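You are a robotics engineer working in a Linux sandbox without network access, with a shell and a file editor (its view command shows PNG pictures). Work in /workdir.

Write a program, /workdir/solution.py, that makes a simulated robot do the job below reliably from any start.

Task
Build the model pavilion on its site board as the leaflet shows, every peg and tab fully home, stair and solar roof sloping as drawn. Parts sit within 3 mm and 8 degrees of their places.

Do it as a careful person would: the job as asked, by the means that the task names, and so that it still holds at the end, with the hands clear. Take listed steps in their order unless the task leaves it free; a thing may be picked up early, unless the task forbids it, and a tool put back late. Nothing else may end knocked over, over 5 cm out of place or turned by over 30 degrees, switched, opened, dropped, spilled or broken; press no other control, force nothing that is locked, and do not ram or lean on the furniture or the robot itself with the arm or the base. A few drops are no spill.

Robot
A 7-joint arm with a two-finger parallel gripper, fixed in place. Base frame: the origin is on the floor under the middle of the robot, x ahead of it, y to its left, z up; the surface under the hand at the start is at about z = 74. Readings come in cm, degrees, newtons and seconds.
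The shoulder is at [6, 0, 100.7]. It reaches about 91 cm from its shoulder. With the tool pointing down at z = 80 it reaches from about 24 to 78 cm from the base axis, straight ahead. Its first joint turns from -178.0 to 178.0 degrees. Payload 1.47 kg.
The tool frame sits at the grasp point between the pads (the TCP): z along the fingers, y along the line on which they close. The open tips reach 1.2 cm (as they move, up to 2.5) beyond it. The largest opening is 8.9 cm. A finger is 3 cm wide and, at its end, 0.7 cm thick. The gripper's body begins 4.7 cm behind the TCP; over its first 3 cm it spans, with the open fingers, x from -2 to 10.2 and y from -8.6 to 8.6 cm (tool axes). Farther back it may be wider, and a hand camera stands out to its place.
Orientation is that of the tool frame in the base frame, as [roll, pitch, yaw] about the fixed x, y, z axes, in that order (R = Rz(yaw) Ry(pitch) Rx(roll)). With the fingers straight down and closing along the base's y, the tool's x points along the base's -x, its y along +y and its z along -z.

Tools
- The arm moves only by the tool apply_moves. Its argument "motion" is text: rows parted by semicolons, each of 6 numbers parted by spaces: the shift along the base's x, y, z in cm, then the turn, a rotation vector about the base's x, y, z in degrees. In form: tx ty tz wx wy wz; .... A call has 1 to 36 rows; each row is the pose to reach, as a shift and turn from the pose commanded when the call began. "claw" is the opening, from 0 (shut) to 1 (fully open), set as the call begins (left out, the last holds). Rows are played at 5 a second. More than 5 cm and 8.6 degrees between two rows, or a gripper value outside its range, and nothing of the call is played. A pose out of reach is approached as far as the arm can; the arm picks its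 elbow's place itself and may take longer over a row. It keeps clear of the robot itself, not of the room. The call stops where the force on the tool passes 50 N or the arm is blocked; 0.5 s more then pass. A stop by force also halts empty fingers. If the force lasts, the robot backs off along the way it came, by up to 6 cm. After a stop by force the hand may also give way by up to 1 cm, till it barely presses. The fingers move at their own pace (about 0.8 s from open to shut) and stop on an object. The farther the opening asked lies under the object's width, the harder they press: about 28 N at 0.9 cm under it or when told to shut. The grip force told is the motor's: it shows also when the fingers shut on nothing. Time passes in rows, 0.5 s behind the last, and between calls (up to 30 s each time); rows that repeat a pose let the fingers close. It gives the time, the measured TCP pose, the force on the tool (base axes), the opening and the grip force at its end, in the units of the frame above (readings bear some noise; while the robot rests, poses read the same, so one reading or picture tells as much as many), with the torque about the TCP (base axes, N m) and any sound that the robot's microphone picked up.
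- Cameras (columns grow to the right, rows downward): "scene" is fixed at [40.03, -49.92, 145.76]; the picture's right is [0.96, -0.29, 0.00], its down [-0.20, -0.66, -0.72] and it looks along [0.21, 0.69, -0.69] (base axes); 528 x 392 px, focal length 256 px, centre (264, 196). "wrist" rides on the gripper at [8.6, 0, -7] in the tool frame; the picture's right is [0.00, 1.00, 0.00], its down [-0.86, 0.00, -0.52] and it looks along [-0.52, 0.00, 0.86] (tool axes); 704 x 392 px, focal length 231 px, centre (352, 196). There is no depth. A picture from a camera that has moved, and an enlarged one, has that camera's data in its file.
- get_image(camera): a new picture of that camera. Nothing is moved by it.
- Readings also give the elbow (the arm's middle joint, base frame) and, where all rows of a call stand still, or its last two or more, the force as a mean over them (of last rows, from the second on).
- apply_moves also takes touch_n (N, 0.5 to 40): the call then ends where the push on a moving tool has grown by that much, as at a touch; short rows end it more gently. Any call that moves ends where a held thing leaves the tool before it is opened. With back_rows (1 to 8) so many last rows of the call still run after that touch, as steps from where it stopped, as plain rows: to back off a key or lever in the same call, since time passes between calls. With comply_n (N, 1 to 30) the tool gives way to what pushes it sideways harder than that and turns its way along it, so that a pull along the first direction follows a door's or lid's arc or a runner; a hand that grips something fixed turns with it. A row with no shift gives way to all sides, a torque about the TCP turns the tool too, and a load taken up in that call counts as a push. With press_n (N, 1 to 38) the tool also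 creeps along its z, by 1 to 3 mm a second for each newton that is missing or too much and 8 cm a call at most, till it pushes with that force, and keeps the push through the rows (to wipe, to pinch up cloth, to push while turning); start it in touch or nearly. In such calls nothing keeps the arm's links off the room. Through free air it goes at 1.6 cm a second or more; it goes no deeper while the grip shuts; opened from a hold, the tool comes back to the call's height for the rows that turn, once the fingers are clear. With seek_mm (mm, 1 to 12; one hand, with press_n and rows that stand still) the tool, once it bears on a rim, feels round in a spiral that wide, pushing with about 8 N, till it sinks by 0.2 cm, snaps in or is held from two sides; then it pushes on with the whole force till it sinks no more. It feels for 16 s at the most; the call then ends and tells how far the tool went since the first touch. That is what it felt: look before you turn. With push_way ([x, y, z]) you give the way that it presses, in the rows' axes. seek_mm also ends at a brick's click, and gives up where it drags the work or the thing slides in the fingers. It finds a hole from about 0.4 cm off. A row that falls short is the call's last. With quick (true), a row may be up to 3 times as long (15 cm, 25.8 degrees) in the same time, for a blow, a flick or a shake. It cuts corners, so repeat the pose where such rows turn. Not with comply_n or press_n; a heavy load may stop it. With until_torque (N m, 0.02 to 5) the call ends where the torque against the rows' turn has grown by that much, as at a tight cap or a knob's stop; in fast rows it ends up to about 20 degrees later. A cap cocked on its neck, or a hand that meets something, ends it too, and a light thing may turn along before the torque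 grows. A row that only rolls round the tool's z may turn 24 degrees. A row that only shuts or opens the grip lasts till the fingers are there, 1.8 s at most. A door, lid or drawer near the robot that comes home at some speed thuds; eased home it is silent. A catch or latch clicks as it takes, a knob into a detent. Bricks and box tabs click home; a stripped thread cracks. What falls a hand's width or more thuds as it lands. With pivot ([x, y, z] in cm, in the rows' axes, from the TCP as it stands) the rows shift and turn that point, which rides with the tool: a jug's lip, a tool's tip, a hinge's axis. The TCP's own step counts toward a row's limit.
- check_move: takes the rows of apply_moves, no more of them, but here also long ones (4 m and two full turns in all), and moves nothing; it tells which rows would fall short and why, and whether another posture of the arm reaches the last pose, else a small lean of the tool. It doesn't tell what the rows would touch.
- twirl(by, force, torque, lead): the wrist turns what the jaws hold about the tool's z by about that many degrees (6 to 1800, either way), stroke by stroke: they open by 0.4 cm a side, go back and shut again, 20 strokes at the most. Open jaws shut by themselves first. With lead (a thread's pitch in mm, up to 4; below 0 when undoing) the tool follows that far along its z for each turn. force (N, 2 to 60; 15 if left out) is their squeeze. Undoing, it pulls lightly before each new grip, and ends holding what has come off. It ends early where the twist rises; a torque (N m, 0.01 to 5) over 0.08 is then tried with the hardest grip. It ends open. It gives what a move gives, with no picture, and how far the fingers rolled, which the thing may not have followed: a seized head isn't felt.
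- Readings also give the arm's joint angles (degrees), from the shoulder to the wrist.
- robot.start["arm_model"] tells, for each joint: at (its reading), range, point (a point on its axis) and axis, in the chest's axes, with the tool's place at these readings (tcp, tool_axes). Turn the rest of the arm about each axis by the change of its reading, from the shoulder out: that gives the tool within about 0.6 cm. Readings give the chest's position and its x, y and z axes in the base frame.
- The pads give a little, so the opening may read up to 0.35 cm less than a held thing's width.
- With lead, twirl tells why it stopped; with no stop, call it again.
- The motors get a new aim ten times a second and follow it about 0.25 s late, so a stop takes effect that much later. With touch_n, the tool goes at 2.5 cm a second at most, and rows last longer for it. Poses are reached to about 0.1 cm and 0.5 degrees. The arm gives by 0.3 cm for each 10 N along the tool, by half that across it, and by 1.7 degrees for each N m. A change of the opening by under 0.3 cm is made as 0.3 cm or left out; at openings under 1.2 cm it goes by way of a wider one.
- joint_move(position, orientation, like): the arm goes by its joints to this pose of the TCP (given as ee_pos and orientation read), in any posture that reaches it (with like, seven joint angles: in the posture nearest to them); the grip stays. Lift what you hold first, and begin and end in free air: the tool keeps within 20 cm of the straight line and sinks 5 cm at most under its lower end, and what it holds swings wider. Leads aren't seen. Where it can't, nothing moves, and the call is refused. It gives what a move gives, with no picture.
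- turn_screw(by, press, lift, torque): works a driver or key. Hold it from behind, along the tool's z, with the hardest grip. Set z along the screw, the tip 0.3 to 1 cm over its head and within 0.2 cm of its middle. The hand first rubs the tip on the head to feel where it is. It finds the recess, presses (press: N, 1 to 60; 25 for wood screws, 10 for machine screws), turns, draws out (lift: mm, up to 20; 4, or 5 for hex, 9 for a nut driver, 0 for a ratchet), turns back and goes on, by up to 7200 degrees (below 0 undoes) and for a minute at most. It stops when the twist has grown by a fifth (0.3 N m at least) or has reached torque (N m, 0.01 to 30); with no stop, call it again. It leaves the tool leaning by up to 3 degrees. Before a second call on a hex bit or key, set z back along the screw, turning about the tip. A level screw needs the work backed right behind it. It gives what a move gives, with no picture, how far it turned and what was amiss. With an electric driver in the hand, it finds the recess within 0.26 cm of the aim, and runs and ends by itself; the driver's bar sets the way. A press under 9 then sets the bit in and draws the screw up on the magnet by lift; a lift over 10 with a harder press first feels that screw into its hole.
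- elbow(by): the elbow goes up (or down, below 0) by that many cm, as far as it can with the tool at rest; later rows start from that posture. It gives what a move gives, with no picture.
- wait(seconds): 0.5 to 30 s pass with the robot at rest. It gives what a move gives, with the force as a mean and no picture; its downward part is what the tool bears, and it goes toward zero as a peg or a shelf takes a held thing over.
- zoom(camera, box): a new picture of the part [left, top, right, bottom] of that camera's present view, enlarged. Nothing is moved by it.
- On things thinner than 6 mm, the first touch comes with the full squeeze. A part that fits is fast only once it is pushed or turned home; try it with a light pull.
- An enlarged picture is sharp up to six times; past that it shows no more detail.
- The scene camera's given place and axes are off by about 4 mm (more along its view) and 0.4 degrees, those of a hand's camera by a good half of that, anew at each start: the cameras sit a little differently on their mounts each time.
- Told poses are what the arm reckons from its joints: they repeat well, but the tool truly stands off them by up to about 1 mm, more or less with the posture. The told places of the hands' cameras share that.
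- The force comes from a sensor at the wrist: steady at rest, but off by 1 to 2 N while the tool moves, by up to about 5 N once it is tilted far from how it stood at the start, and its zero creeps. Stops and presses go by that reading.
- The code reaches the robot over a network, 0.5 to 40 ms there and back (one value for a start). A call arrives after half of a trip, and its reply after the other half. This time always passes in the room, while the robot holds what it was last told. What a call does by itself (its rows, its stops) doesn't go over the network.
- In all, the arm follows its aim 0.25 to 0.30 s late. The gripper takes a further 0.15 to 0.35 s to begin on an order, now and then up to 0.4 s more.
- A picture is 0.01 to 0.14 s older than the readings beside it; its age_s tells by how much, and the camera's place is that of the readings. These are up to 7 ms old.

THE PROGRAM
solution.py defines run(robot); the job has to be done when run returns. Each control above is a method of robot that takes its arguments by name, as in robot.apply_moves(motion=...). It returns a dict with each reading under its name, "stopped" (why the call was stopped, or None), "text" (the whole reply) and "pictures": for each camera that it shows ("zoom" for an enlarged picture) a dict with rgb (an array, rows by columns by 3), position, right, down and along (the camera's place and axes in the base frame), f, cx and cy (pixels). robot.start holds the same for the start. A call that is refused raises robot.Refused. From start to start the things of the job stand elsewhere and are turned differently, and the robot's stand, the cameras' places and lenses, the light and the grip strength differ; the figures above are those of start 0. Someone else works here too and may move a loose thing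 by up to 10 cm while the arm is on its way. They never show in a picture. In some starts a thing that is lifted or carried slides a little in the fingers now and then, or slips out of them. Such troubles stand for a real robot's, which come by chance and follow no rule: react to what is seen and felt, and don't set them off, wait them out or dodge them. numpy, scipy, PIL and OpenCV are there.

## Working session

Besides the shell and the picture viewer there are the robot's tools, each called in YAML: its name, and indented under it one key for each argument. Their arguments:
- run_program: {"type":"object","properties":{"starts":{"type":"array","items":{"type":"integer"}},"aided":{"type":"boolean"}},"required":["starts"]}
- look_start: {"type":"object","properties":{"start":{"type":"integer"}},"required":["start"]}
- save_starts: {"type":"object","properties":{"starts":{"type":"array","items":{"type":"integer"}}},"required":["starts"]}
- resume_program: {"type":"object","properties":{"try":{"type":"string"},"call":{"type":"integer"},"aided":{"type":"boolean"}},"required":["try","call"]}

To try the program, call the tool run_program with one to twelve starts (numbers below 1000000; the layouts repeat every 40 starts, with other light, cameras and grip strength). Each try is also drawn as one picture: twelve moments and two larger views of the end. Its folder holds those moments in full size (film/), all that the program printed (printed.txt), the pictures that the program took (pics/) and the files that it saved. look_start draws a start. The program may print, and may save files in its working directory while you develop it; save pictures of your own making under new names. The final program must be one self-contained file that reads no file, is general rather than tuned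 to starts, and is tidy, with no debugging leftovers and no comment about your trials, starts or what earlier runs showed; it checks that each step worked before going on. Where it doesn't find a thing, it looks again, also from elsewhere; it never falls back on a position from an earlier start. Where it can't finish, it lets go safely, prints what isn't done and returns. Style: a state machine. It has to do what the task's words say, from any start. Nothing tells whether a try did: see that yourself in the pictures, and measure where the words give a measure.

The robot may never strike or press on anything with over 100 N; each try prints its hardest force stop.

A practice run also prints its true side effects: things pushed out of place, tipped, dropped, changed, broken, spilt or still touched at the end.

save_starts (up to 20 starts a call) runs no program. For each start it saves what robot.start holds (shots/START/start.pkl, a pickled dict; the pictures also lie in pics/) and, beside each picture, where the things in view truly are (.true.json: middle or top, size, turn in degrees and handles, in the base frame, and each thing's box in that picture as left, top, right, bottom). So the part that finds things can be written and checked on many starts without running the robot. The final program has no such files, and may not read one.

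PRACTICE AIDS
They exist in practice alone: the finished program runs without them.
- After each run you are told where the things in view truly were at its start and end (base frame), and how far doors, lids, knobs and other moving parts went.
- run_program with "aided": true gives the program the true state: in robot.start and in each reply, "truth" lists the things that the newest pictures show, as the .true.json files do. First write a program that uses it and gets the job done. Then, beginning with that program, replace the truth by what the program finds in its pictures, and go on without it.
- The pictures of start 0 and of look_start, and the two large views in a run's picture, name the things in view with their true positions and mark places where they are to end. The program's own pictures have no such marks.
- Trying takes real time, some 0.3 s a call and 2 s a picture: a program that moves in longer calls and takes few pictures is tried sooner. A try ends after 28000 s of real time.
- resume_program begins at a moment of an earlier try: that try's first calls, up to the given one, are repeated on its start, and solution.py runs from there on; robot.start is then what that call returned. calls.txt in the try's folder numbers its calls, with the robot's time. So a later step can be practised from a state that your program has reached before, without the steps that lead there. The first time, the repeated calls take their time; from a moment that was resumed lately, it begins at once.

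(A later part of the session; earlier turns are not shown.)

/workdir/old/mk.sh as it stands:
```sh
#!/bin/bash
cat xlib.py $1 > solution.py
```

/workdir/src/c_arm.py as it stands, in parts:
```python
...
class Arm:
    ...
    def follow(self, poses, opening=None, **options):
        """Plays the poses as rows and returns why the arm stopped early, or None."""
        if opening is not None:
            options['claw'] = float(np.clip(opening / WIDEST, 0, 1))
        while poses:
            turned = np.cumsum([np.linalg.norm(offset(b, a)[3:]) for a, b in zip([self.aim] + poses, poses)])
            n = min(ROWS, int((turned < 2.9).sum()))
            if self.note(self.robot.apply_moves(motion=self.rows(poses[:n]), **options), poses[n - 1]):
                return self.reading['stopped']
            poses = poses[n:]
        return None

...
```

View /workdir/runs/018_start3/film.png

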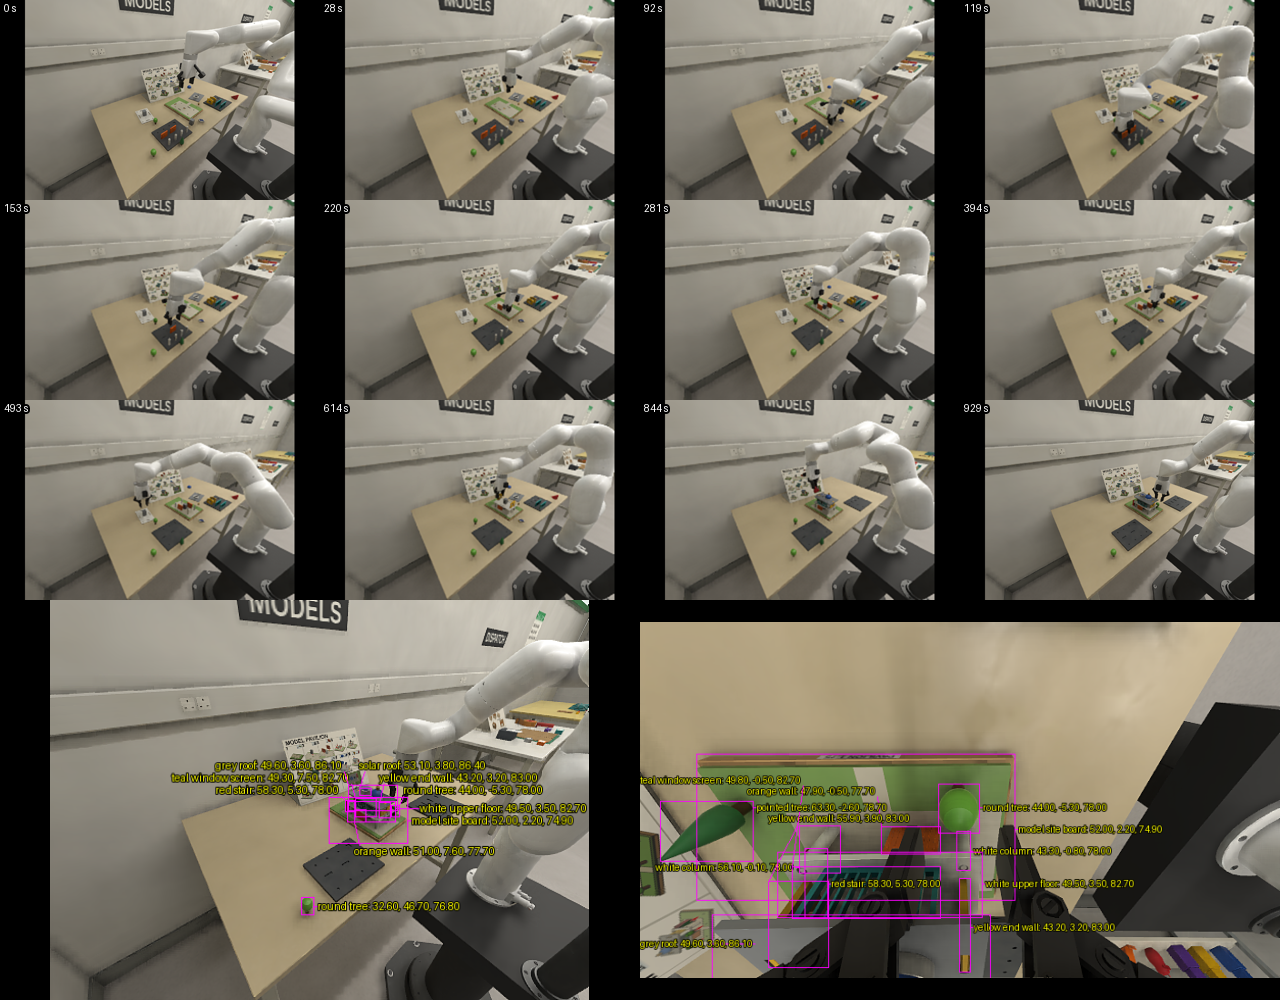

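View /workdir/runs/018_start3/sheet0.png

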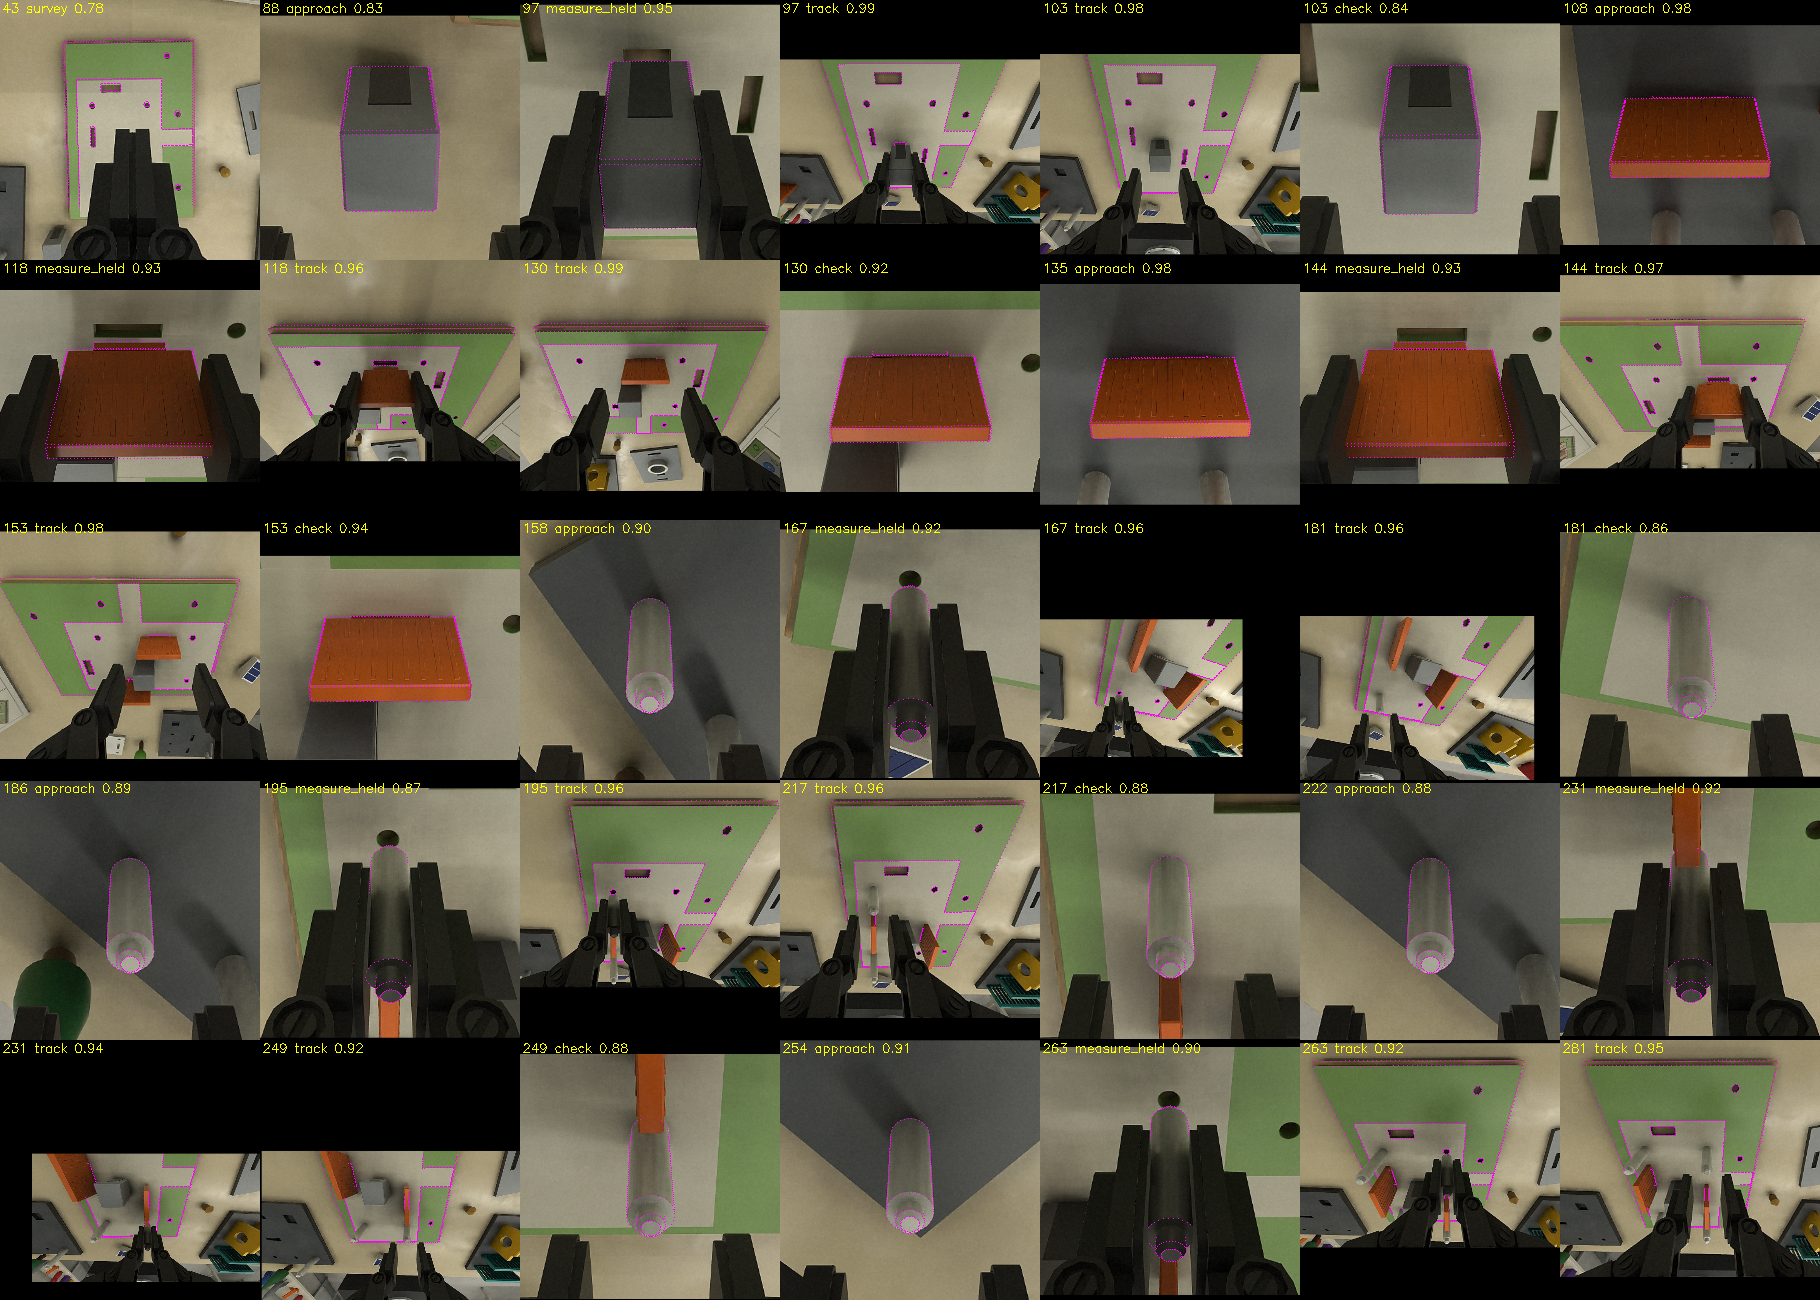

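```bash
cd /workdir && sed -n '/step 1 call 103/,/step 2 call 130/p;/step 4 call 181/,/step 5 call 217/p' runs/018_start3/log.txt | cut -c1-190 | sed 's/apply_moves//; s/q3=.*q7=[-0-9.]*//'
```

```text
[choose] step 1 call 103 t=108 real=115
  grasp orange wall G [0.   0.   4.12] z [ 0.  0. -1.] w 4.8 costs 0.60 0.74 0.24 play 0.9 1.3
[approach] step 1 call 103 t=108 real=117
   #104  n=10 last=[-11.74 31.37 0.41 0.11 -0.04 -3.40] {'claw': 0.6418918918918919} -> p=[37.9, 35.06, 85.57] o=[179.8, 0.0, 0.1] F=[0.0, 0.4, -0.1] w=5.68 g=0.0  
   #105 elbow n=1 last=[] {'by': 20} -> p=[38.0, 34.98, 85.59] o=[179.9, 0.0, 0.1] F=[0.3, -0.2, 0.2] w=5.68 g=0.0  
   #106  n=2 last=[0.03 -0.02 0.01 0.01 -0.04 -0.12] {} -> p=[38.0, 34.97, 85.59] o=[179.9, 0.0, 0.1] F=[0.3, -0.1, 0.2] w=5.68 g=0.0  
  fit[approach] #108 orange wall: d=[0.05 0.01 0.03] r=[-0.07 -0.41  0.12] sup=0.98 n=733 at [38.08 34.96 75.01] tilt 0.5
[pick] step 1 call 108 t=115 real=121
   #109  n=2 last=[0.02 0.02 -1.47 -0.07 -0.42 0.10] {} -> p=[38.0, 35.01, 84.08] o=[179.5, -0.4, 0.1] F=[0.1, 0.1, 0.2] w=5.68 g=0.1  
   #110  n=10 last=[0.01 -0.01 -4.99 0.07 -0.01 0.00] {'touch_n': 4} -> p=[38.06, 35.01, 79.14] o=[179.6, -0.4, 0.1] F=[0.1, 0.1, 0.2] w=5.68 g=0.1  
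   #111  n=1 last=[-0.00 -0.01 -0.00 0.05 -0.01 0.00] {} -> p=[38.05, 34.98, 79.12] o=[179.6, -0.4, 0.1] F=[0.1, -0.1, 0.2] w=5.68 g=0.0  
   #112  n=1 last=[0.00 0.00 0.00 0.00 0.00 0.00] {'claw': 0.0} -> p=[38.04, 34.97, 79.14] o=[179.8, -0.6, 0.1] F=[0.1, -0.1, 0.3] w=4.8 g=28.2  
   #113  n=6 last=[0.00 0.00 2.00 0.00 0.00 0.00] {} -> p=[38.03, 34.98, 81.13] o=[179.8, -0.6, 0.1] F=[0.3, 0.1, 0.0] w=4.8 g=28.5  
[carry] step 1 call 113 t=123 real=127
   #114  n=27 last=[13.24 -27.35 2.19 -0.21 0.41 93.17] {} -> p=[51.29, 7.64, 83.28] o=[180.0, -0.1, 93.4] F=[0.3, -0.1, 0.2] w=4.8 g=28.1  
   #115 elbow n=1 last=[] {'by': 20} -> p=[51.28, 7.65, 83.28] o=[-179.9, -0.1, 93.3] F=[0.0, 0.2, 0.0] w=4.8 g=28.0  
   #116  n=5 last=[0.01 -0.03 -1.96 0.02 -0.17 -0.03] {'touch_n': 5} -> p=[51.32, 7.6, 81.38] o=[-179.9, -0.1, 93.3] F=[0.1, -0.1, 0.1] w=4.8 g=27.3  
[align] step 1 call 116 t=132 real=133
  fit[measure_held] #118 orange wall: d=[ 0.    0.05 -0.17] r=[0.16 0.48 0.07] sup=0.93 n=589 at [51.36  7.63 77.42] tilt 0.5
  fit[track] #118 site board: d=[-0.    0.03 -0.01] r=[-0.05  0.03 -0.  ] sup=0.96 n=753 at [49.72  3.57 75.83] tilt 0.1
[insert] step 1 call 118 t=132 real=135
   #119  n=3 last=[-0.07 0.05 -0.75 -0.51 -0.19 0.06] {} -> p=[51.2, 7.67, 80.59] o=[179.7, 0.2, 93.3] F=[0.0, -0.2, 0.2] w=4.8 g=28.1  
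   #120  n=18 last=[0.01 -0.00 -1.70 -0.04 0.02 0.01] {'touch_n': 9} -> p=[51.28, 7.68, 80.51] o=[179.6, 0.2, 93.3] F=[0.2, 0.2, 0.2] w=4.8 g=28.0  STOP stopped in
   #121  n=2 last=[0.00 0.00 0.35 0.00 0.00 0.00] {} -> p=[51.27, 7.64, 80.86] o=[179.6, 0.2, 93.3] F=[0.2, 0.1, -0.1] w=4.8 g=27.9  
   #122  n=1 last=[-0.04 -0.15 0.00 -0.22 0.19 0.04] {} -> p=[51.12, 7.47, 80.82] o=[-180.0, 0.6, 93.3] F=[0.2, -0.1, 0.0] w=4.8 g=27.4  
   #123  n=20 last=[0.02 0.01 -1.97 0.04 -0.04 0.01] {'touch_n': 9} -> p=[51.29, 7.48, 80.5] o=[179.9, 0.6, 93.3] F=[0.1, 0.1, 0.5] w=4.8 g=27.9  STOP stopped in r
   #124  n=2 last=[0.00 0.00 0.36 0.00 0.00 0.00] {} -> p=[51.25, 7.49, 80.84] o=[-180.0, 0.6, 93.3] F=[0.1, -0.2, 0.1] w=4.8 g=28.1  
   #125  n=2 last=[-0.06 0.34 0.00 0.20 -0.10 0.04] {} -> p=[51.15, 7.78, 80.84] o=[-180.0, 0.6, 93.3] F=[-0.1, 0.2, 0.1] w=4.8 g=27.3  
   #126  n=20 last=[0.01 0.01 -1.97 0.04 -0.04 0.01] {'touch_n': 9} -> p=[51.21, 7.83, 79.95] o=[179.8, 0.5, 93.4] F=[0.4, 0.1, 1.0] w=4.8 g=27.8  STOP stopped in 
  == seated orange wall [-0.02  0.16  0.17] [-0.09 -0.01  0.06] in tool [ 0.15 -0.01 -0.17] calls 8 -> release
[release] step 1 call 126 t=144 real=145
   #127  n=1 last=[0.00 0.00 0.00 0.00 0.00 0.00] {'claw': 0.6869369369369368} -> p=[51.2, 7.83, 79.95] o=[179.8, 0.5, 93.4] F=[0.3, 0.2, 0.3] w=6.08 g=0.1  
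   #128  n=6 last=[0.00 0.00 5.00 0.00 0.00 0.00] {} -> p=[51.16, 7.78, 84.92] o=[179.8, 0.5, 93.4] F=[0.0, -0.1, 0.1] w=6.08 g=0.0  
[check] step 1 call 128 t=148 real=147
  fit[track] #130 site board: d=[ 0.03 -0.05  0.  ] r=[0.01 0.01 0.02] sup=0.99 n=764 at [49.75  3.51 75.83] tilt 0.1
  fit[check] #130 orange wall: d=[-0.04  0.18  0.2 ] r=[1.16 0.05 0.44] sup=0.92 n=662 at [51.28  7.79 76.03] tilt 1.1
[choose] step 2 call 130 t=148 real=148
[choose] step 4 call 181 t=243 real=223
  grasp column G [ 0.    0.   -0.02] z [-0.  0.  1.] w 1.2 costs 0.61 0.00 0.06 play 1.3 1.3
[approach] step 4 call 181 t=243 real=223
   #182  n=8 last=[-10.54 23.72 0.70 0.62 -0.24 26.88] {'claw': 0.2815315315315315} -> p=[32.54, 30.84, 85.89] o=[179.8, -0.1, 44.8] F=[-0.2, 0.0, 0.0] w=2.48 g=0.0 
   #183 elbow n=1 last=[] {'by': 20} -> p=[32.55, 30.84, 85.91] o=[179.7, -0.1, 44.8] F=[-0.2, -0.1, 0.0] w=2.48 g=0.0  
   #184  n=2 last=[-0.02 0.12 -0.00 0.05 0.24 0.18] {} -> p=[32.45, 31.05, 85.9] o=[-179.8, 0.0, 45.3] F=[-0.2, 0.3, 0.4] w=2.48 g=0.0  
  fit[approach] #186 column: d=[ 0.   -0.02  0.02] r=[ 0.08 -0.03 -0.02] sup=0.89 n=297 at [32.53 30.94 79.4 ] tilt 179.9
[pick] step 4 call 186 t=249 real=227
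   #187  n=2 last=[0.02 -0.04 -1.48 0.03 -0.07 -0.09] {} -> p=[32.42, 31.0, 84.44] o=[-179.8, 0.0, 45.3] F=[0.1, 0.3, 0.4] w=2.48 g=0.1  
   #188  n=11 last=[0.02 -0.01 -5.00 -0.03 -0.04 -0.07] {'touch_n': 4} -> p=[32.53, 31.02, 79.41] o=[-179.8, 0.0, 45.4] F=[-0.3, 0.4, 0.3] w=2.48 g=0.0  
   #189  n=1 last=[-0.00 -0.02 0.00 -0.03 -0.04 -0.09] {} -> p=[32.56, 31.02, 79.43] o=[179.9, -0.1, 44.9] F=[-0.1, 0.2, -0.2] w=2.48 g=0.0  
   #190  n=1 last=[0.00 0.00 0.00 0.00 0.00 0.00] {'claw': 0.0} -> p=[32.58, 31.0, 79.43] o=[179.9, -0.1, 44.9] F=[-0.2, 0.2, 0.0] w=1.2 g=28.1  
   #191  n=6 last=[0.00 0.00 2.00 0.00 0.00 0.00] {} -> p=[32.56, 30.96, 81.42] o=[179.9, -0.1, 44.9] F=[-0.1, 0.4, 0.0] w=1.2 g=27.4  
[carry] step 4 call 191 t=257 real=231
   #192  n=21 last=[23.42 -23.07 4.20 0.10 0.04 -41.58] {} -> p=[55.96, 7.87, 85.64] o=[179.9, -0.1, 3.4] F=[-0.5, 0.1, 0.4] w=1.2 g=28.1  
   #193  n=9 last=[0.00 0.00 -3.99 0.03 0.01 -0.01] {'touch_n': 5} -> p=[55.91, 7.9, 81.64] o=[179.8, -0.3, 3.4] F=[0.0, 0.5, 0.0] w=1.2 g=28.0  
[align] step 4 call 193 t=264 real=236
  fit[measure_held] #195 column: d=[ 0.05  0.05 -0.01] r=[ 0.34  0.38 -0.01] sup=0.87 n=209 at [55.87  7.84 81.62] tilt 179.4
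  fit[track] #195 site board: d=[-0.03  0.   -0.04] r=[-0.15 -0.05  0.02] sup=0.96 n=620 at [49.7   3.52 75.81] tilt 0.1
[insert] step 4 call 195 t=264 real=237
   #196  n=3 last=[-0.07 0.07 -0.61 -0.46 0.36 -0.01] {} -> p=[55.88, 7.96, 81.08] o=[179.4, 0.1, 3.3] F=[-0.1, 0.5, 0.2] w=1.2 g=27.8  
   #197  n=18 last=[0.00 0.00 -1.71 0.03 0.04 0.01] {'touch_n': 9} -> p=[55.91, 8.01, 80.22] o=[179.4, 0.2, 3.4] F=[-0.4, 0.3, 0.7] w=1.2 g=27.3  STOP stopped in ro
   #198  n=2 last=[0.00 0.00 0.35 0.00 0.00 0.00] {} -> p=[55.91, 7.99, 80.55] o=[179.4, 0.1, 3.4] F=[-0.1, 0.3, 0.1] w=1.2 g=28.1  
   #199  n=15 last=[-0.17 -0.05 4.40 0.14 0.10 -0.06] {} -> p=[55.73, 7.94, 84.94] o=[179.8, 0.4, 3.4] F=[-0.2, 0.4, 0.0] w=1.2 g=27.9  
   #200  n=36 last=[0.00 0.00 -3.56 -0.03 -0.02 -0.01] {'touch_n': 9} -> p=[55.68, 7.95, 81.39] o=[179.8, 0.4, 3.4] F=[-0.3, 0.4, 0.0] w=1.2 g=28.0  
   #201  n=21 last=[0.01 0.00 -2.07 -0.06 -0.04 -0.01] {'touch_n': 9} -> p=[55.78, 7.94, 80.23] o=[179.8, 0.0, 3.4] F=[0.7, 0.3, 0.7] w=1.2 g=27.7  STOP stopped in 
   #202  n=2 last=[0.00 0.00 0.35 0.00 0.00 0.00] {} -> p=[55.72, 7.94, 80.56] o=[179.8, 0.0, 3.4] F=[0.3, 0.1, 0.1] w=1.2 g=27.7  
   #203  n=15 last=[0.27 0.03 4.40 -0.27 0.25 -0.06] {} -> p=[55.98, 7.93, 84.97] o=[179.4, 0.3, 3.4] F=[0.0, 0.3, -0.2] w=1.2 g=28.0  
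   #204  n=36 last=[0.01 0.01 -3.57 0.02 -0.00 -0.01] {'touch_n': 9} -> p=[56.04, 8.01, 81.38] o=[179.4, 0.4, 3.4] F=[0.0, 0.2, 0.3] w=1.2 g=28.1  
   #205  n=21 last=[0.00 -0.01 -2.08 0.04 -0.03 -0.01] {'touch_n': 9} -> p=[56.07, 7.98, 80.77] o=[179.4, 0.3, 3.4] F=[-0.1, 0.4, 0.8] w=1.2 g=27.9  STOP stopped in
   #206  n=2 last=[0.00 0.00 0.35 0.00 0.00 0.00] {} -> p=[56.02, 7.99, 81.09] o=[179.4, 0.3, 3.4] F=[-0.2, 0.1, 0.0] w=1.2 g=27.9  
   #207  n=15 last=[-0.17 -0.02 4.41 0.14 -0.02 -0.06] {} -> p=[55.85, 7.95, 85.57] o=[179.5, 0.3, 3.4] F=[0.1, 0.3, 0.1] w=1.2 g=28.0  
   #208  n=36 last=[0.00 0.00 -3.54 0.01 -0.00 -0.01] {'touch_n': 9} -> p=[55.8, 7.92, 81.94] o=[179.4, 0.3, 3.3] F=[-0.1, 0.4, 0.1] w=1.2 g=27.6  
   #209  n=27 last=[0.02 0.01 -2.65 0.03 -0.01 0.00] {'touch_n': 9} -> p=[55.86, 7.96, 80.69] o=[179.5, 0.4, 3.4] F=[-0.2, 0.2, 0.4] w=1.2 g=27.9  STOP stopped in r
   #210  n=2 last=[0.00 0.00 0.43 0.00 0.00 0.00] {} -> p=[55.86, 7.95, 81.2] o=[179.5, 0.3, 3.4] F=[0.0, 0.3, 0.1] w=1.2 g=27.9  
   #211  n=15 last=[-0.12 -0.01 4.38 0.05 -0.11 -0.06] {} -> p=[55.74, 7.98, 85.51] o=[179.5, 0.3, 3.4] F=[-0.3, 0.2, 0.0] w=1.2 g=28.0  
   #212  n=36 last=[-0.00 -0.00 -3.60 0.01 -0.00 -0.01] {'touch_n': 9} -> p=[55.74, 7.94, 81.91] o=[179.5, 0.3, 3.3] F=[-0.5, 0.3, 0.1] w=1.2 g=27.7  
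   #213  n=26 last=[-0.00 0.00 -2.59 0.01 -0.01 0.00] {'touch_n': 9} -> p=[55.78, 7.96, 80.2] o=[179.4, 0.3, 3.4] F=[-0.2, 0.3, 1.0] w=1.2 g=28.1  STOP stopped in r
  == seated column [-0.11 -0.   -0.03] [-0.14  0.02 -0.  ] in tool [-0.11 -0.01  0.03] calls 18 -> release
[release] step 4 call 213 t=335 real=287
   #214  n=1 last=[0.00 0.00 0.00 0.00 0.00 0.00] {'claw': 0.2815315315315315} -> p=[55.77, 7.96, 80.2] o=[179.4, 0.4, 3.4] F=[-0.1, 0.3, 0.3] w=2.44 g=0.2  
   #215  n=6 last=[0.00 0.00 5.00 0.00 0.00 0.00] {} -> p=[55.71, 7.91, 85.2] o=[179.4, 0.3, 3.4] F=[-0.1, 0.3, 0.2] w=2.48 g=0.0  
[check] step 4 call 215 t=338 real=289
  fit[track] #217 site board: d=[-0.09 -0.03  0.  ] r=[ 0.05 -0.02  0.17] sup=0.96 n=666 at [49.61  3.5  75.81] tilt 0.1
  fit[check] #217 column: d=[ 0.02 -0.03  0.  ] r=[-0.09 -0.11  0.08] sup=0.88 n=298 at [55.77  7.86 75.82] tilt 0.2
[choose] step 5 call 217 t=338 real=290
```

```bash
cd /workdir && ls && wc -l src/* && cat mk.sh lg.sh && cat src/0_head.py src/a_geo.py src/b_kit.py
```

```text
dev.py
exp
lg.sh
mk.sh
mont.py
old
pics
runs
shots
solution.py
src
start0
tmp
   20 src/0_head.py
  204 src/a_geo.py
  185 src/b_kit.py
  150 src/c_arm.py
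  298 src/d_see.py
  199 src/e_find.py
  205 src/f_plan.py
   89 src/g_scene.py
  271 src/h_build.py
 1621 total
#!/bin/bash
# usage: mk.sh [stop step] [run dir] [snapshot call]     (no arguments: the final program)
if [ -z "$1" ]; then cat src/*.py > solution.py; exit; fi
cat src/*.py exp/dbg.py > solution.py
echo "STOP=$1" >> solution.py
if [ -z "$2" ]; then echo "RESUME=None" >> solution.py; else python3 - "$2" "$3" "$4" >> solution.py <<'PY'
import pickle,sys,base64
S=pickle.load(open(f'runs/{sys.argv[1]}/dbg.pkl','rb'))['snaps']
n,name,step,blob=[s for s in S.values() if s[0]==int(sys.argv[2]) and (not sys.argv[3] or s[1]==sys.argv[3])][0]
print('RESUME=',(n,name,base64.b64encode(blob).decode()))
PY
fi
#!/bin/bash
# lg.sh run : the log without calls
cut -c1-${2:-170} runs/$1*/log.txt | grep -v '^   #' | grep -v '^\[\(approach\|pick\|carry\|align\|release\|check\|insert\)'
"""Builds the model pavilion of the leaflet on its site board.

Every part is a solid model that is found by its colour and measured by fitting its edges in pictures
of the hand's camera. A state machine then takes the parts in the leaflet's order: look, plan a grasp
that also suits the seat, pick, measure the part in the fingers, measure the seat, insert by touch,
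let go and check. Lengths are in cm, angles in degrees unless said otherwise.
"""
import copy
import itertools
from collections import Counter
from dataclasses import dataclass
from functools import cached_property, lru_cache

import cv2
import numpy as np
from scipy.ndimage import gaussian_filter1d, maximum_filter1d
from scipy.optimize import least_squares
from scipy.spatial import ConvexHull
from scipy.spatial.transform import Rotation

# ---------------------------------------------------------------- poses
X, Y, Z = np.eye(3)


def unit(v):
    return np.asarray(v, float) / max(np.linalg.norm(v), 1e-12)


def turn(axis, degrees):
    return Rotation.from_rotvec(unit(axis) * np.radians(degrees)).as_matrix()


def pose(p=(0, 0, 0), R=None):
    T = np.eye(4)
    T[:3, 3] = p
    if R is not None:
        T[:3, :3] = R
    return T


def level(x, y, z, yaw=0.0):
    return pose((x, y, z), turn(Z, yaw))


def inv(T):
    return pose(-T[:3, :3].T @ T[:3, 3], T[:3, :3].T)


def apply(T, points):
    return np.asarray(points, float) @ T[:3, :3].T + T[:3, 3]


def shifted(T, by):
    return pose(T[:3, 3] + by, T[:3, :3])


def rotvec(R):
    return Rotation.from_matrix(R).as_rotvec()


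def nudged(T, d):
    """T shifted by d[:3] and turned about its own origin by d[3:] (radians), in the outer axes."""
    return pose(T[:3, 3] + d[:3], Rotation.from_rotvec(d[3:]).as_matrix() @ T[:3, :3])


def offset(T, T0):
    """The nudge that takes T0 to T."""
    return np.r_[T[:3, 3] - T0[:3, 3], rotvec(T[:3, :3] @ T0[:3, :3].T)]


def swung(a, b):
    """The least turn that takes the direction a to b."""
    axis = np.cross(a, b)
    return turn(axis if np.linalg.norm(axis) > 1e-9 else X, angle_between(a, b))


def angle_between(a, b):
    return np.degrees(np.arctan2(np.linalg.norm(np.cross(a, b)), np.dot(a, b)))


def yaw_of(T):
    return np.degrees(np.arctan2(T[1, 0] - T[0, 1], T[0, 0] + T[1, 1]))


def tilt_of(T):
    return np.degrees(np.arccos(np.clip(T[2, 2], -1, 1)))


def wrap(degrees, period=360.0):
    return (degrees + period / 2) % period - period / 2


# ---------------------------------------------------------------- shapes
def box(x, y, z):
    """Corners of a box; each argument is a width about zero or a (from, to) pair."""
    spans = [(-s / 2, s / 2) if np.isscalar(s) else s for s in (x, y, z)]
    return np.array(list(itertools.product(*spans)), float)


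def bevelled(x, y, z, bevel):
    corners = box(x, y, z)
    inward = np.sign(corners.mean(0) - corners) * bevel
    return np.vstack([corners + inward * (1 - axis) for axis in np.eye(3)])


def circle(r, z, x=0.0, y=0.0, n=32):
    a = np.arange(n) * 2 * np.pi / n
    r = r * (1 + np.pi ** 2 / (3 * n * n))
    return np.c_[x + r * np.cos(a), y + r * np.sin(a), np.full(n, float(z))]


def lathe(profile, x=0.0, y=0.0):
    return np.vstack([circle(r, z, x, y) for r, z in profile])


def rectangle(w, h, z, x=0.0, y=0.0):
    return np.array([[-w, -h, 0], [w, -h, 0], [w, h, 0], [-w, h, 0]]) / 2 + [x, y, z]


def upright_patch(w, z0, z1, y):
    return np.array([[-w / 2, y, z0], [w / 2, y, z0], [w / 2, y, z1], [-w / 2, y, z1]])


def along_edge(a, b, spacing):
    n = max(1, int(np.linalg.norm(b - a) / spacing))
    return a + np.outer((np.arange(n) + 0.5) / n, b - a)


class Solid:
    """A convex body of one colour."""

    def __init__(self, colour, points):
        self.hull = ConvexHull(points)
        self.colour = colour
        self.points = self.hull.points[self.hull.vertices]
        self.planes = np.unique(self.hull.equations.round(5), axis=0)

    def edges(self):
        """Both ends and both face normals of each edge."""
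        normals = self.hull.equations[:, :3]
        for face, neighbours in enumerate(self.hull.neighbors):
            for corner, other in enumerate(neighbours):
                if other > face and normals[face] @ normals[other] < 0.99999:
                    a, b = self.hull.points[np.delete(self.hull.simplices[face], corner)]
                    yield a, b, normals[face], normals[other]

    def depth(self, points):
        return -(points @ self.planes[:, :3].T + self.planes[:, 3]).max(1)

    def hides(self, points, eye, grow):
        """Which of the points the body, grown by that much, hides from the eye."""
        start = points @ self.planes[:, :3].T + self.planes[:, 3] - grow
        rate = (eye - points) @ self.planes[:, :3].T
        cross = -start / np.where(np.abs(rate) < 1e-9, 1e-9, rate)
        enter = np.where(rate <= -1e-9, cross, 0).max(1)
        leave = np.where(rate > -1e-9, cross, 1).min(1)
        return np.maximum(enter, 0) < np.minimum(leave, 1)


class Shape:
    """Convex solids with marks on them: (colour, outline, normal) of holes and painted patches."""

    def __init__(self, solids, marks=(), spacing=0.15):
        self.solids = [Solid(colour, points) for colour, points in solids]
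        self.marks = list(marks)
        self.points = np.vstack([s.points for s in self.solids])
        self.middle = (self.points.min(0) + self.points.max(0)) / 2
        self.radius = np.linalg.norm(self.points - self.middle, axis=1).max()
        self.blocks = np.array([(s.points.min(0), s.points.max(0)) for s in self.solids])
        self.palette = list(dict.fromkeys([s.colour for s in self.solids] + [m[0] for m in self.marks]))
        self.marks_on = {s: [m for m in self.marks if s is max(self.solids, key=lambda o: o.depth(m[1]).mean())]
                         for s in self.solids}
        self.spacing = spacing

    @cached_property
    def samples(self):
        """Points along all edges; the rows hold the point, its edge as a vector and the two face normals."""
        rows = []
        for solid in self.solids:
            own = np.array([(p, b - a, n1, n2) for a, b, n1, n2 in solid.edges() for p in along_edge(a, b, self.spacing)])
            for other in self.solids:
                if other is not solid:
                    own = own[other.depth(own[:, 0]) < -0.005]
            rows += list(own)
        for _, outline, normal in self.marks:
            for a, b in zip(outline, np.roll(outline, -1, 0)):
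                rows += [(p, b - a, normal, normal) for p in along_edge(a, b, min(self.spacing, 0.2))]
        return np.array(rows)

    @cached_property
    def cloud(self):
        """The corners and a thinned set of points along the edges."""
        points = np.vstack([self.points, self.samples[:, 0]])
        return points[np.unique((points / 0.3).round(), axis=0, return_index=True)[1]]

    def hides(self, points, eye, grow):
        rays = (points - eye) / np.linalg.norm(points - eye, axis=1)[:, None]
        near = np.linalg.norm(np.cross(rays, self.middle - eye), axis=1) < self.radius + 0.1
        hidden = np.zeros(len(points), bool)
        for solid in self.solids if near.any() else ():
            hidden[near] |= solid.hides(points[near], eye, grow)
        return hidden

    def outline(self, eye):
        """The samples that show as edges from the eye: silhouettes, sharp creases and marks."""
        s = self.samples
        view = eye - s[:, 0]
        view /= np.linalg.norm(view, axis=1)[:, None]
        facing = np.einsum('ni,nki->nk', view, s[:, 2:])
        bend = (s[:, 2] * s[:, 3]).sum(1)
        sharp = (bend < 0.75) | (bend > 0.999999)
        s = s[(facing[:, 0] * facing[:, 1] < 0) | (sharp & (facing.min(1) > 0.12))]
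        return s[~self.hides(s[:, 0], eye, -0.01)]

    def footings(self):
        """For each face of the hull: the way that points down when the shape lies on it, and its tipping angle."""
        volumes = [s.hull.volume for s in self.solids]
        centre = np.average([s.points.mean(0) for s in self.solids], 0, volumes)
        for plane in np.unique(ConvexHull(self.points).equations.round(4), axis=0):
            face = self.points[np.abs(self.points @ plane[:3] + plane[3]) < 0.004]
            across = np.linalg.svd(plane[None, :3])[2][1:]
            flat = cv2.convexHull(((face - centre) @ across.T).astype(np.float32))
            margin = cv2.pointPolygonTest(flat, (0.0, 0.0), True)
            yield unit(plane[:3]), np.degrees(np.arctan2(margin, -(centre @ plane[:3] + plane[3])))

# ---------------------------------------------------------------- the kit
PEG = 0.55      # length of pegs and tabs
LEAD = 0.12     # their chamfer
STOREY = 4.4
SLAB = 0.6
RACK_TOP = 1.0
BOARD_TOP = 1.8
COLUMNS = [(x, y) for y in (4.0, -4.0) for x in (-6.4, 6.4)]
WALLS = [(1.8, 4.0), (-1.8, -4.0)]
TREES = [(13.5, -7.0), (-6.0, -8.5), (5.0, -8.5)]
STAIR = (8.95, 1.2)
DOME_X, SOLAR_X, RING_TOP, DOME_TOP = -2.0, 3.5, 1.8, 2.45


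def peg(r=0.35, z=0.0, way=-1, length=PEG):
    return lathe([(r, z), (r, z + way * (length - LEAD)), (r - LEAD, z + way * length)])


def tab(w, h, z=0.0, way=-1):
    return np.vstack([rectangle(w, h, z), rectangle(w, h, z + way * (PEG - LEAD)),
                      rectangle(w - 2 * LEAD, h - 2 * LEAD, z + way * PEG)])


def hole(x, y, z=0.0):
    return 'hole', circle(0.39, z, x, y, 14), Z


def slot(w, h, x, y, z=0.0):
    return 'hole', rectangle(w + 0.09, h + 0.09, z, x, y), Z


def doors(z):
    return [('dark', upright_patch(1.24, z + 0.1, z + 2.86, side * 1.32), side * Y) for side in (1, -1)]


def solar_shape():
    slope = 0.8 / 3.6
    wedge = box(2.4, 3.6, (0, 1))
    wedge[:, 2] *= 1.3 + slope * wedge[:, 1]
    cells = [rectangle(2.12, 0.98, 1.335, 0, y) for y in (-1.09, 0, 1.09)]
    marks = [('blue', cell + np.outer(slope * cell[:, 1], Z), unit([0, -slope, 1])) for cell in cells]
    return Shape([('white', wedge), ('white', tab(1.0, 2.0))], marks, 0.1)


def end_wall_shape():
    window = circle(1.1, 0, n=24)[:, [2, 0, 1]] + [0, 0, STOREY / 2]
    solids = [box(0.6, 5.6, (0, STOREY)), tab(0.6, 2.8), tab(0.6, 2.8, STOREY, 1)]
    return Shape([('yellow', s) for s in solids], [('hole', window + side * 0.3 * X, side * X) for side in (1, -1)], 0.1)


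def board_shape():
    paving = [(-10.19, -6.19), (0.3, -6.19), (0.3, -10.69), (2.7, -10.69), (2.7, -6.19), (10.19, -6.19),
              (10.19, 6.19), (-10.19, 6.19)]
    marks = [('cream', np.c_[paving, np.zeros(8)], Z), slot(1.6, 1.6, 0, 0), slot(1.0, 2.8, *STAIR)]
    marks += [hole(*p) for p in COLUMNS + TREES] + [slot(2.8, 0.6, *p) for p in WALLS]
    return Shape([('green', box((-10.49, 15.49), (-10.69, 7.69), (-0.6, 0))),
                  ('brown', box((-10.9, 15.9), (-11.1, 8.1), (-BOARD_TOP, -0.6)))], marks, 0.4)


def floor_shape():
    marks = [hole(*p, SLAB) for p in COLUMNS] + doors(SLAB)
    marks += [slot(0.6, 2.8, x, 0, SLAB) for x in (6.4, -6.4)] + [slot(4.0, 0.6, 0, y, SLAB) for y in (4, -4)]
    return Shape([('white', box(15.6, 10.4, (0, SLAB))), ('grey', bevelled(2.6, 2.6, (0.5, 4.98), 0.08))], marks, 0.25)


def roof_shape():
    ring = lathe([(2.3, SLAB), (2.3, RING_TOP - 0.06), (2.24, RING_TOP)], DOME_X)
    marks = [('grey', circle(1.74, RING_TOP, DOME_X), Z), slot(1.0, 2.0, SOLAR_X, 0, SLAB)]
    marks += [slot(0.6, 2.8, x, 0, SLAB) for x in (6.4, -6.4)]
    return Shape([('grey', box(15.6, 10.4, (0, SLAB))), ('white', ring)], marks, 0.25)


def rack_shape(marks):
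    return Shape([('dark', box(21, 16, (-RACK_TOP, 0)))], marks, 0.4)


def tree_shape(crown):
    return Shape([('green', lathe(crown)), ('brown', lathe([(0.6, 0), (0.6, crown[0][1])])), ('brown', peg())],
                 spacing=0.1)


@dataclass(eq=False)
class Kind:
    """A kind of thing. Its frame is that of the finished model, at the face that it sits on.

    turns: how many turns about z leave it the same (0: round); flips: whether it is the same upside down.
    grips: an axis, a box whose two faces across that axis suit the pads, and how much less that grip is liked.
    """
    name: str
    shape: Shape
    colour: str
    turns: int = 1
    grips: tuple = ()
    flips: bool = False

    @cached_property
    def symmetries(self):
        """The poses in its own frame that leave it the same; for a round thing, one in every 15 degrees."""
        n = self.turns or 24
        turns = [level(0, 0, 0, 360 * i / n) for i in range(n)]
        return turns + [T @ pose((0, 0, STOREY), turn(X, 180)) for T in turns if self.flips]

    @cached_property
    def rests(self):
        """The unlike ways in which it can lie on a flat top, upright first: the rotation and the tipping angle."""
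        found = []
        for down, tipping in sorted(self.shape.footings(), key=lambda f: (f[0][2] > -0.999, -f[1])):
            if not self.turns:
                down = np.array([np.hypot(*down[:2]), 0, down[2]])
            alike = [S[:3, :3] @ down for S in self.symmetries]
            if tipping > 3 and all(angle_between(a, known) > 12 for a in alike for known, _ in found):
                found.append((down, tipping))
        return [(swung(down, -Z), tipping) for down, tipping in found]

    def resting(self, R, x, y, ground):
        """Its pose when it rests on the ground with that rotation and its middle over x, y."""
        middle = R @ self.shape.middle
        return pose((x - middle[0], y - middle[1], ground - (self.shape.points @ R[2]).min()), R)


def aligned(kind, T, to):
    """Of the poses that are the same as T for this kind, the one nearest to the other pose."""
    T = max((T @ S for S in kind.symmetries), key=lambda P: np.trace(P[:3, :3].T @ to[:3, :3]))
    return T if kind.turns else pose(T[:3, 3], swung(to[:3, 2], T[:3, 2]) @ to[:3, :3])


def apart(kind, T, other):
    """How far two poses of a kind differ: its middle in cm and its turn in degrees."""
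    T = aligned(kind, T, other)
    return (np.linalg.norm(apply(T, kind.shape.middle) - apply(other, kind.shape.middle)),
            np.degrees(np.linalg.norm(offset(T, other)[3:])))


CORE = Kind('lift core', Shape([('grey', bevelled(2.6, 2.6, (0, 4.38), 0.08)), ('grey', tab(1.6, 1.6))], doors(0), 0.1),
            'grey', 2, [(0, box(2.6, 2.4, (0.2, 4.3)), 0), (1, box(2.4, 2.6, (0.2, 4.3)), 0)])
WALL = Kind('orange wall', Shape([('orange', bevelled(4.81, 0.6, (0, 4.37), 0.05)), ('orange', tab(2.8, 0.6))], (), 0.1),
            'orange', 2, [(1, box(4.6, 0.6, (0.1, 4.3)), 0.8), (0, box(4.8, 0.5, (0.1, 4.3)), 0)])
COLUMN = Kind('column', Shape([('white', lathe([(0.6, 0), (0.6, STOREY)])), ('white', peg()),
                               ('white', peg(z=STOREY, way=1))], spacing=0.1),
              'white', 0, [(1, box(0, 1.2, (0, STOREY)), 0)], True)
FLOOR = Kind('upper floor', floor_shape(), 'white', 2, [(0, box(2.6, 2.4, (1, 4.9)), 0), (1, box(2.4, 2.6, (1, 4.9)), 0)])
END_WALL = Kind('yellow end wall', end_wall_shape(), 'yellow', 2,
                [(0, box(0.6, 5.4, (0, STOREY)), 0.8), (1, box(0.6, 5.6, (0, STOREY)), 0)], True)
SCREEN = Kind('window screen', Shape([('teal', box(9.0, 0.6, (0, 4.32))), ('teal', tab(4.0, 0.6))], (), 0.12), 'teal', 2,
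              [(1, box(8.8, 0.6, (0.2, 4.3)), 0), (2, box(3.7, 0.6, (-PEG, 4.32)), 0.4)]
              + [(2, box(end, 0.6, (0, 4.32)), 0.4) for end in ((3.6, 4.5), (-4.5, -3.6))])
ROOF = Kind('roof', roof_shape(), 'grey', 1, [(0, box(4.6, 0, (SLAB, RING_TOP)) + DOME_X * X, 0),
                                              (1, box(0, 4.6, (SLAB, RING_TOP)) + DOME_X * X, 0.4)])
SOLAR = Kind('solar roof', solar_shape(), 'blue', 1, [(0, box(2.4, 3.4, (0, 1.2)), 0), (1, box(2.2, 3.6, (0, 0.9)), 0.2)])
DOME = Kind('dome', Shape([('blue', lathe([(2.3, 0), (2.3, 0.85), (2.06, 1.43), (1.48, 2.12), (0.39, DOME_TOP)])),
                           ('blue', peg(1.7, length=0.64))], [hole(0, 0, DOME_TOP + 0.01)]),
            'blue', 0, [(1, box(0, 4.6, (0, 0.85)), 0)])
LANTERN = Kind('lantern', Shape([('gold', lathe([(0.65, 0), (0.65, 1.2)])), ('gold', lathe([(0.75, 1.2), (0.1, 1.9)])),
                                 ('gold', peg())], spacing=0.06), 'gold', 0, [(1, box(0, 1.5, (0.3, 1.3)), 0)])
TREADS = [box(1.78, (-2.8 + 0.7 * i, 2.8), (0.624 * i, 0.624 * (i + 1))) for i in range(8)]
STAIRS = Kind('stair', Shape([('red', s) for s in TREADS + [tab(1.0, 2.8)]], spacing=0.1), 'red', 1,
              [(1, TREADS[i], 0.15 * abs(i - 5)) for i in (4, 5, 6, 7)] + [(0, box(1.78, (0.7, 2.7), (0.2, 3.7)), 0.2)])
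ROUND_TREE = Kind('round tree', tree_shape([(1.18, 2.0), (1.48, 2.75), (1.5, 3.68), (1.1, 4.62), (0.05, 5.0)]),
                  'green', 0, [(1, box(0, 3.0, (2.6, 3.7)), 0)])
POINTED_TREE = Kind('pointed tree', tree_shape([(1.2, 1.58), (1.2, 2.52), (0.82, 4.09), (0.1, 6.4)]),
                    'green', 0, [(1, box(0, 2.4, (1.5, 2.6)), 0)])
BOARD = Kind('site board', board_shape(), 'green')
LEAFLET = Kind('leaflet', Shape([('paper', np.vstack([box(42, (0, 18), (0, 0.05)), box(42, (11.8, 11.9), (27.1, 27.2))]))],
                                spacing=1.0), 'paper')
RACK_A = Kind('rack of walls and columns',
              rack_shape([hole(x, 5.2) for x in (-7.6, -2.75, 2.15)] + [slot(1.6, 1.6, 7.0, 5.1)]), 'dark')
RACK_B = Kind('rack of screens and end walls',
              rack_shape([slot(1.0, 2.8, 1.5, 3.5), slot(1.0, 2.0, 7.0, 3.5), hole(6.0, -4.5)]), 'dark')
RACKED = {RACK_A: [(WALL, -6.5, 0.0), (WALL, 0.7, 0.0)] + [(COLUMN, x, -5.5) for x in (-7.5, -2.5, 2.5, 7.5)],
          RACK_B: [(END_WALL, -7.9, 3.5), (END_WALL, -3.4, 3.5), (SCREEN, -4.5, -2.2), (SCREEN, -4.5, -6.2)]}
FLOOR_Z, ROOF_Z = STOREY, 2 * STOREY + SLAB
LEAFLET_STEPS = (       # each part, what it sits on, and its place in the board's frame
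    [(CORE, BOARD, level(0, 0, 0))]
    + [(WALL, BOARD, level(x, y, 0)) for x, y in WALLS]
    + [(COLUMN, BOARD, level(x, y, 0)) for x, y in COLUMNS]
    + [(FLOOR, BOARD, level(0, 0, FLOOR_Z))]
    + [(END_WALL, FLOOR, level(x, 0, FLOOR_Z + SLAB)) for x in (-6.4, 6.4)]
    + [(SCREEN, FLOOR, level(0, y, FLOOR_Z + SLAB)) for y in (4, -4)]
    + [(ROOF, FLOOR, level(0, 0, ROOF_Z)),
       (DOME, ROOF, level(DOME_X, 0, ROOF_Z + RING_TOP)),
       (SOLAR, ROOF, level(SOLAR_X, 0, ROOF_Z + SLAB)),
       (LANTERN, DOME, level(DOME_X, 0, ROOF_Z + RING_TOP + DOME_TOP)),
       (STAIRS, BOARD, level(*STAIR, 0))]
    + [(kind, BOARD, level(x, y, 0)) for kind, (x, y) in zip((POINTED_TREE, ROUND_TREE, ROUND_TREE), TREES)])
```

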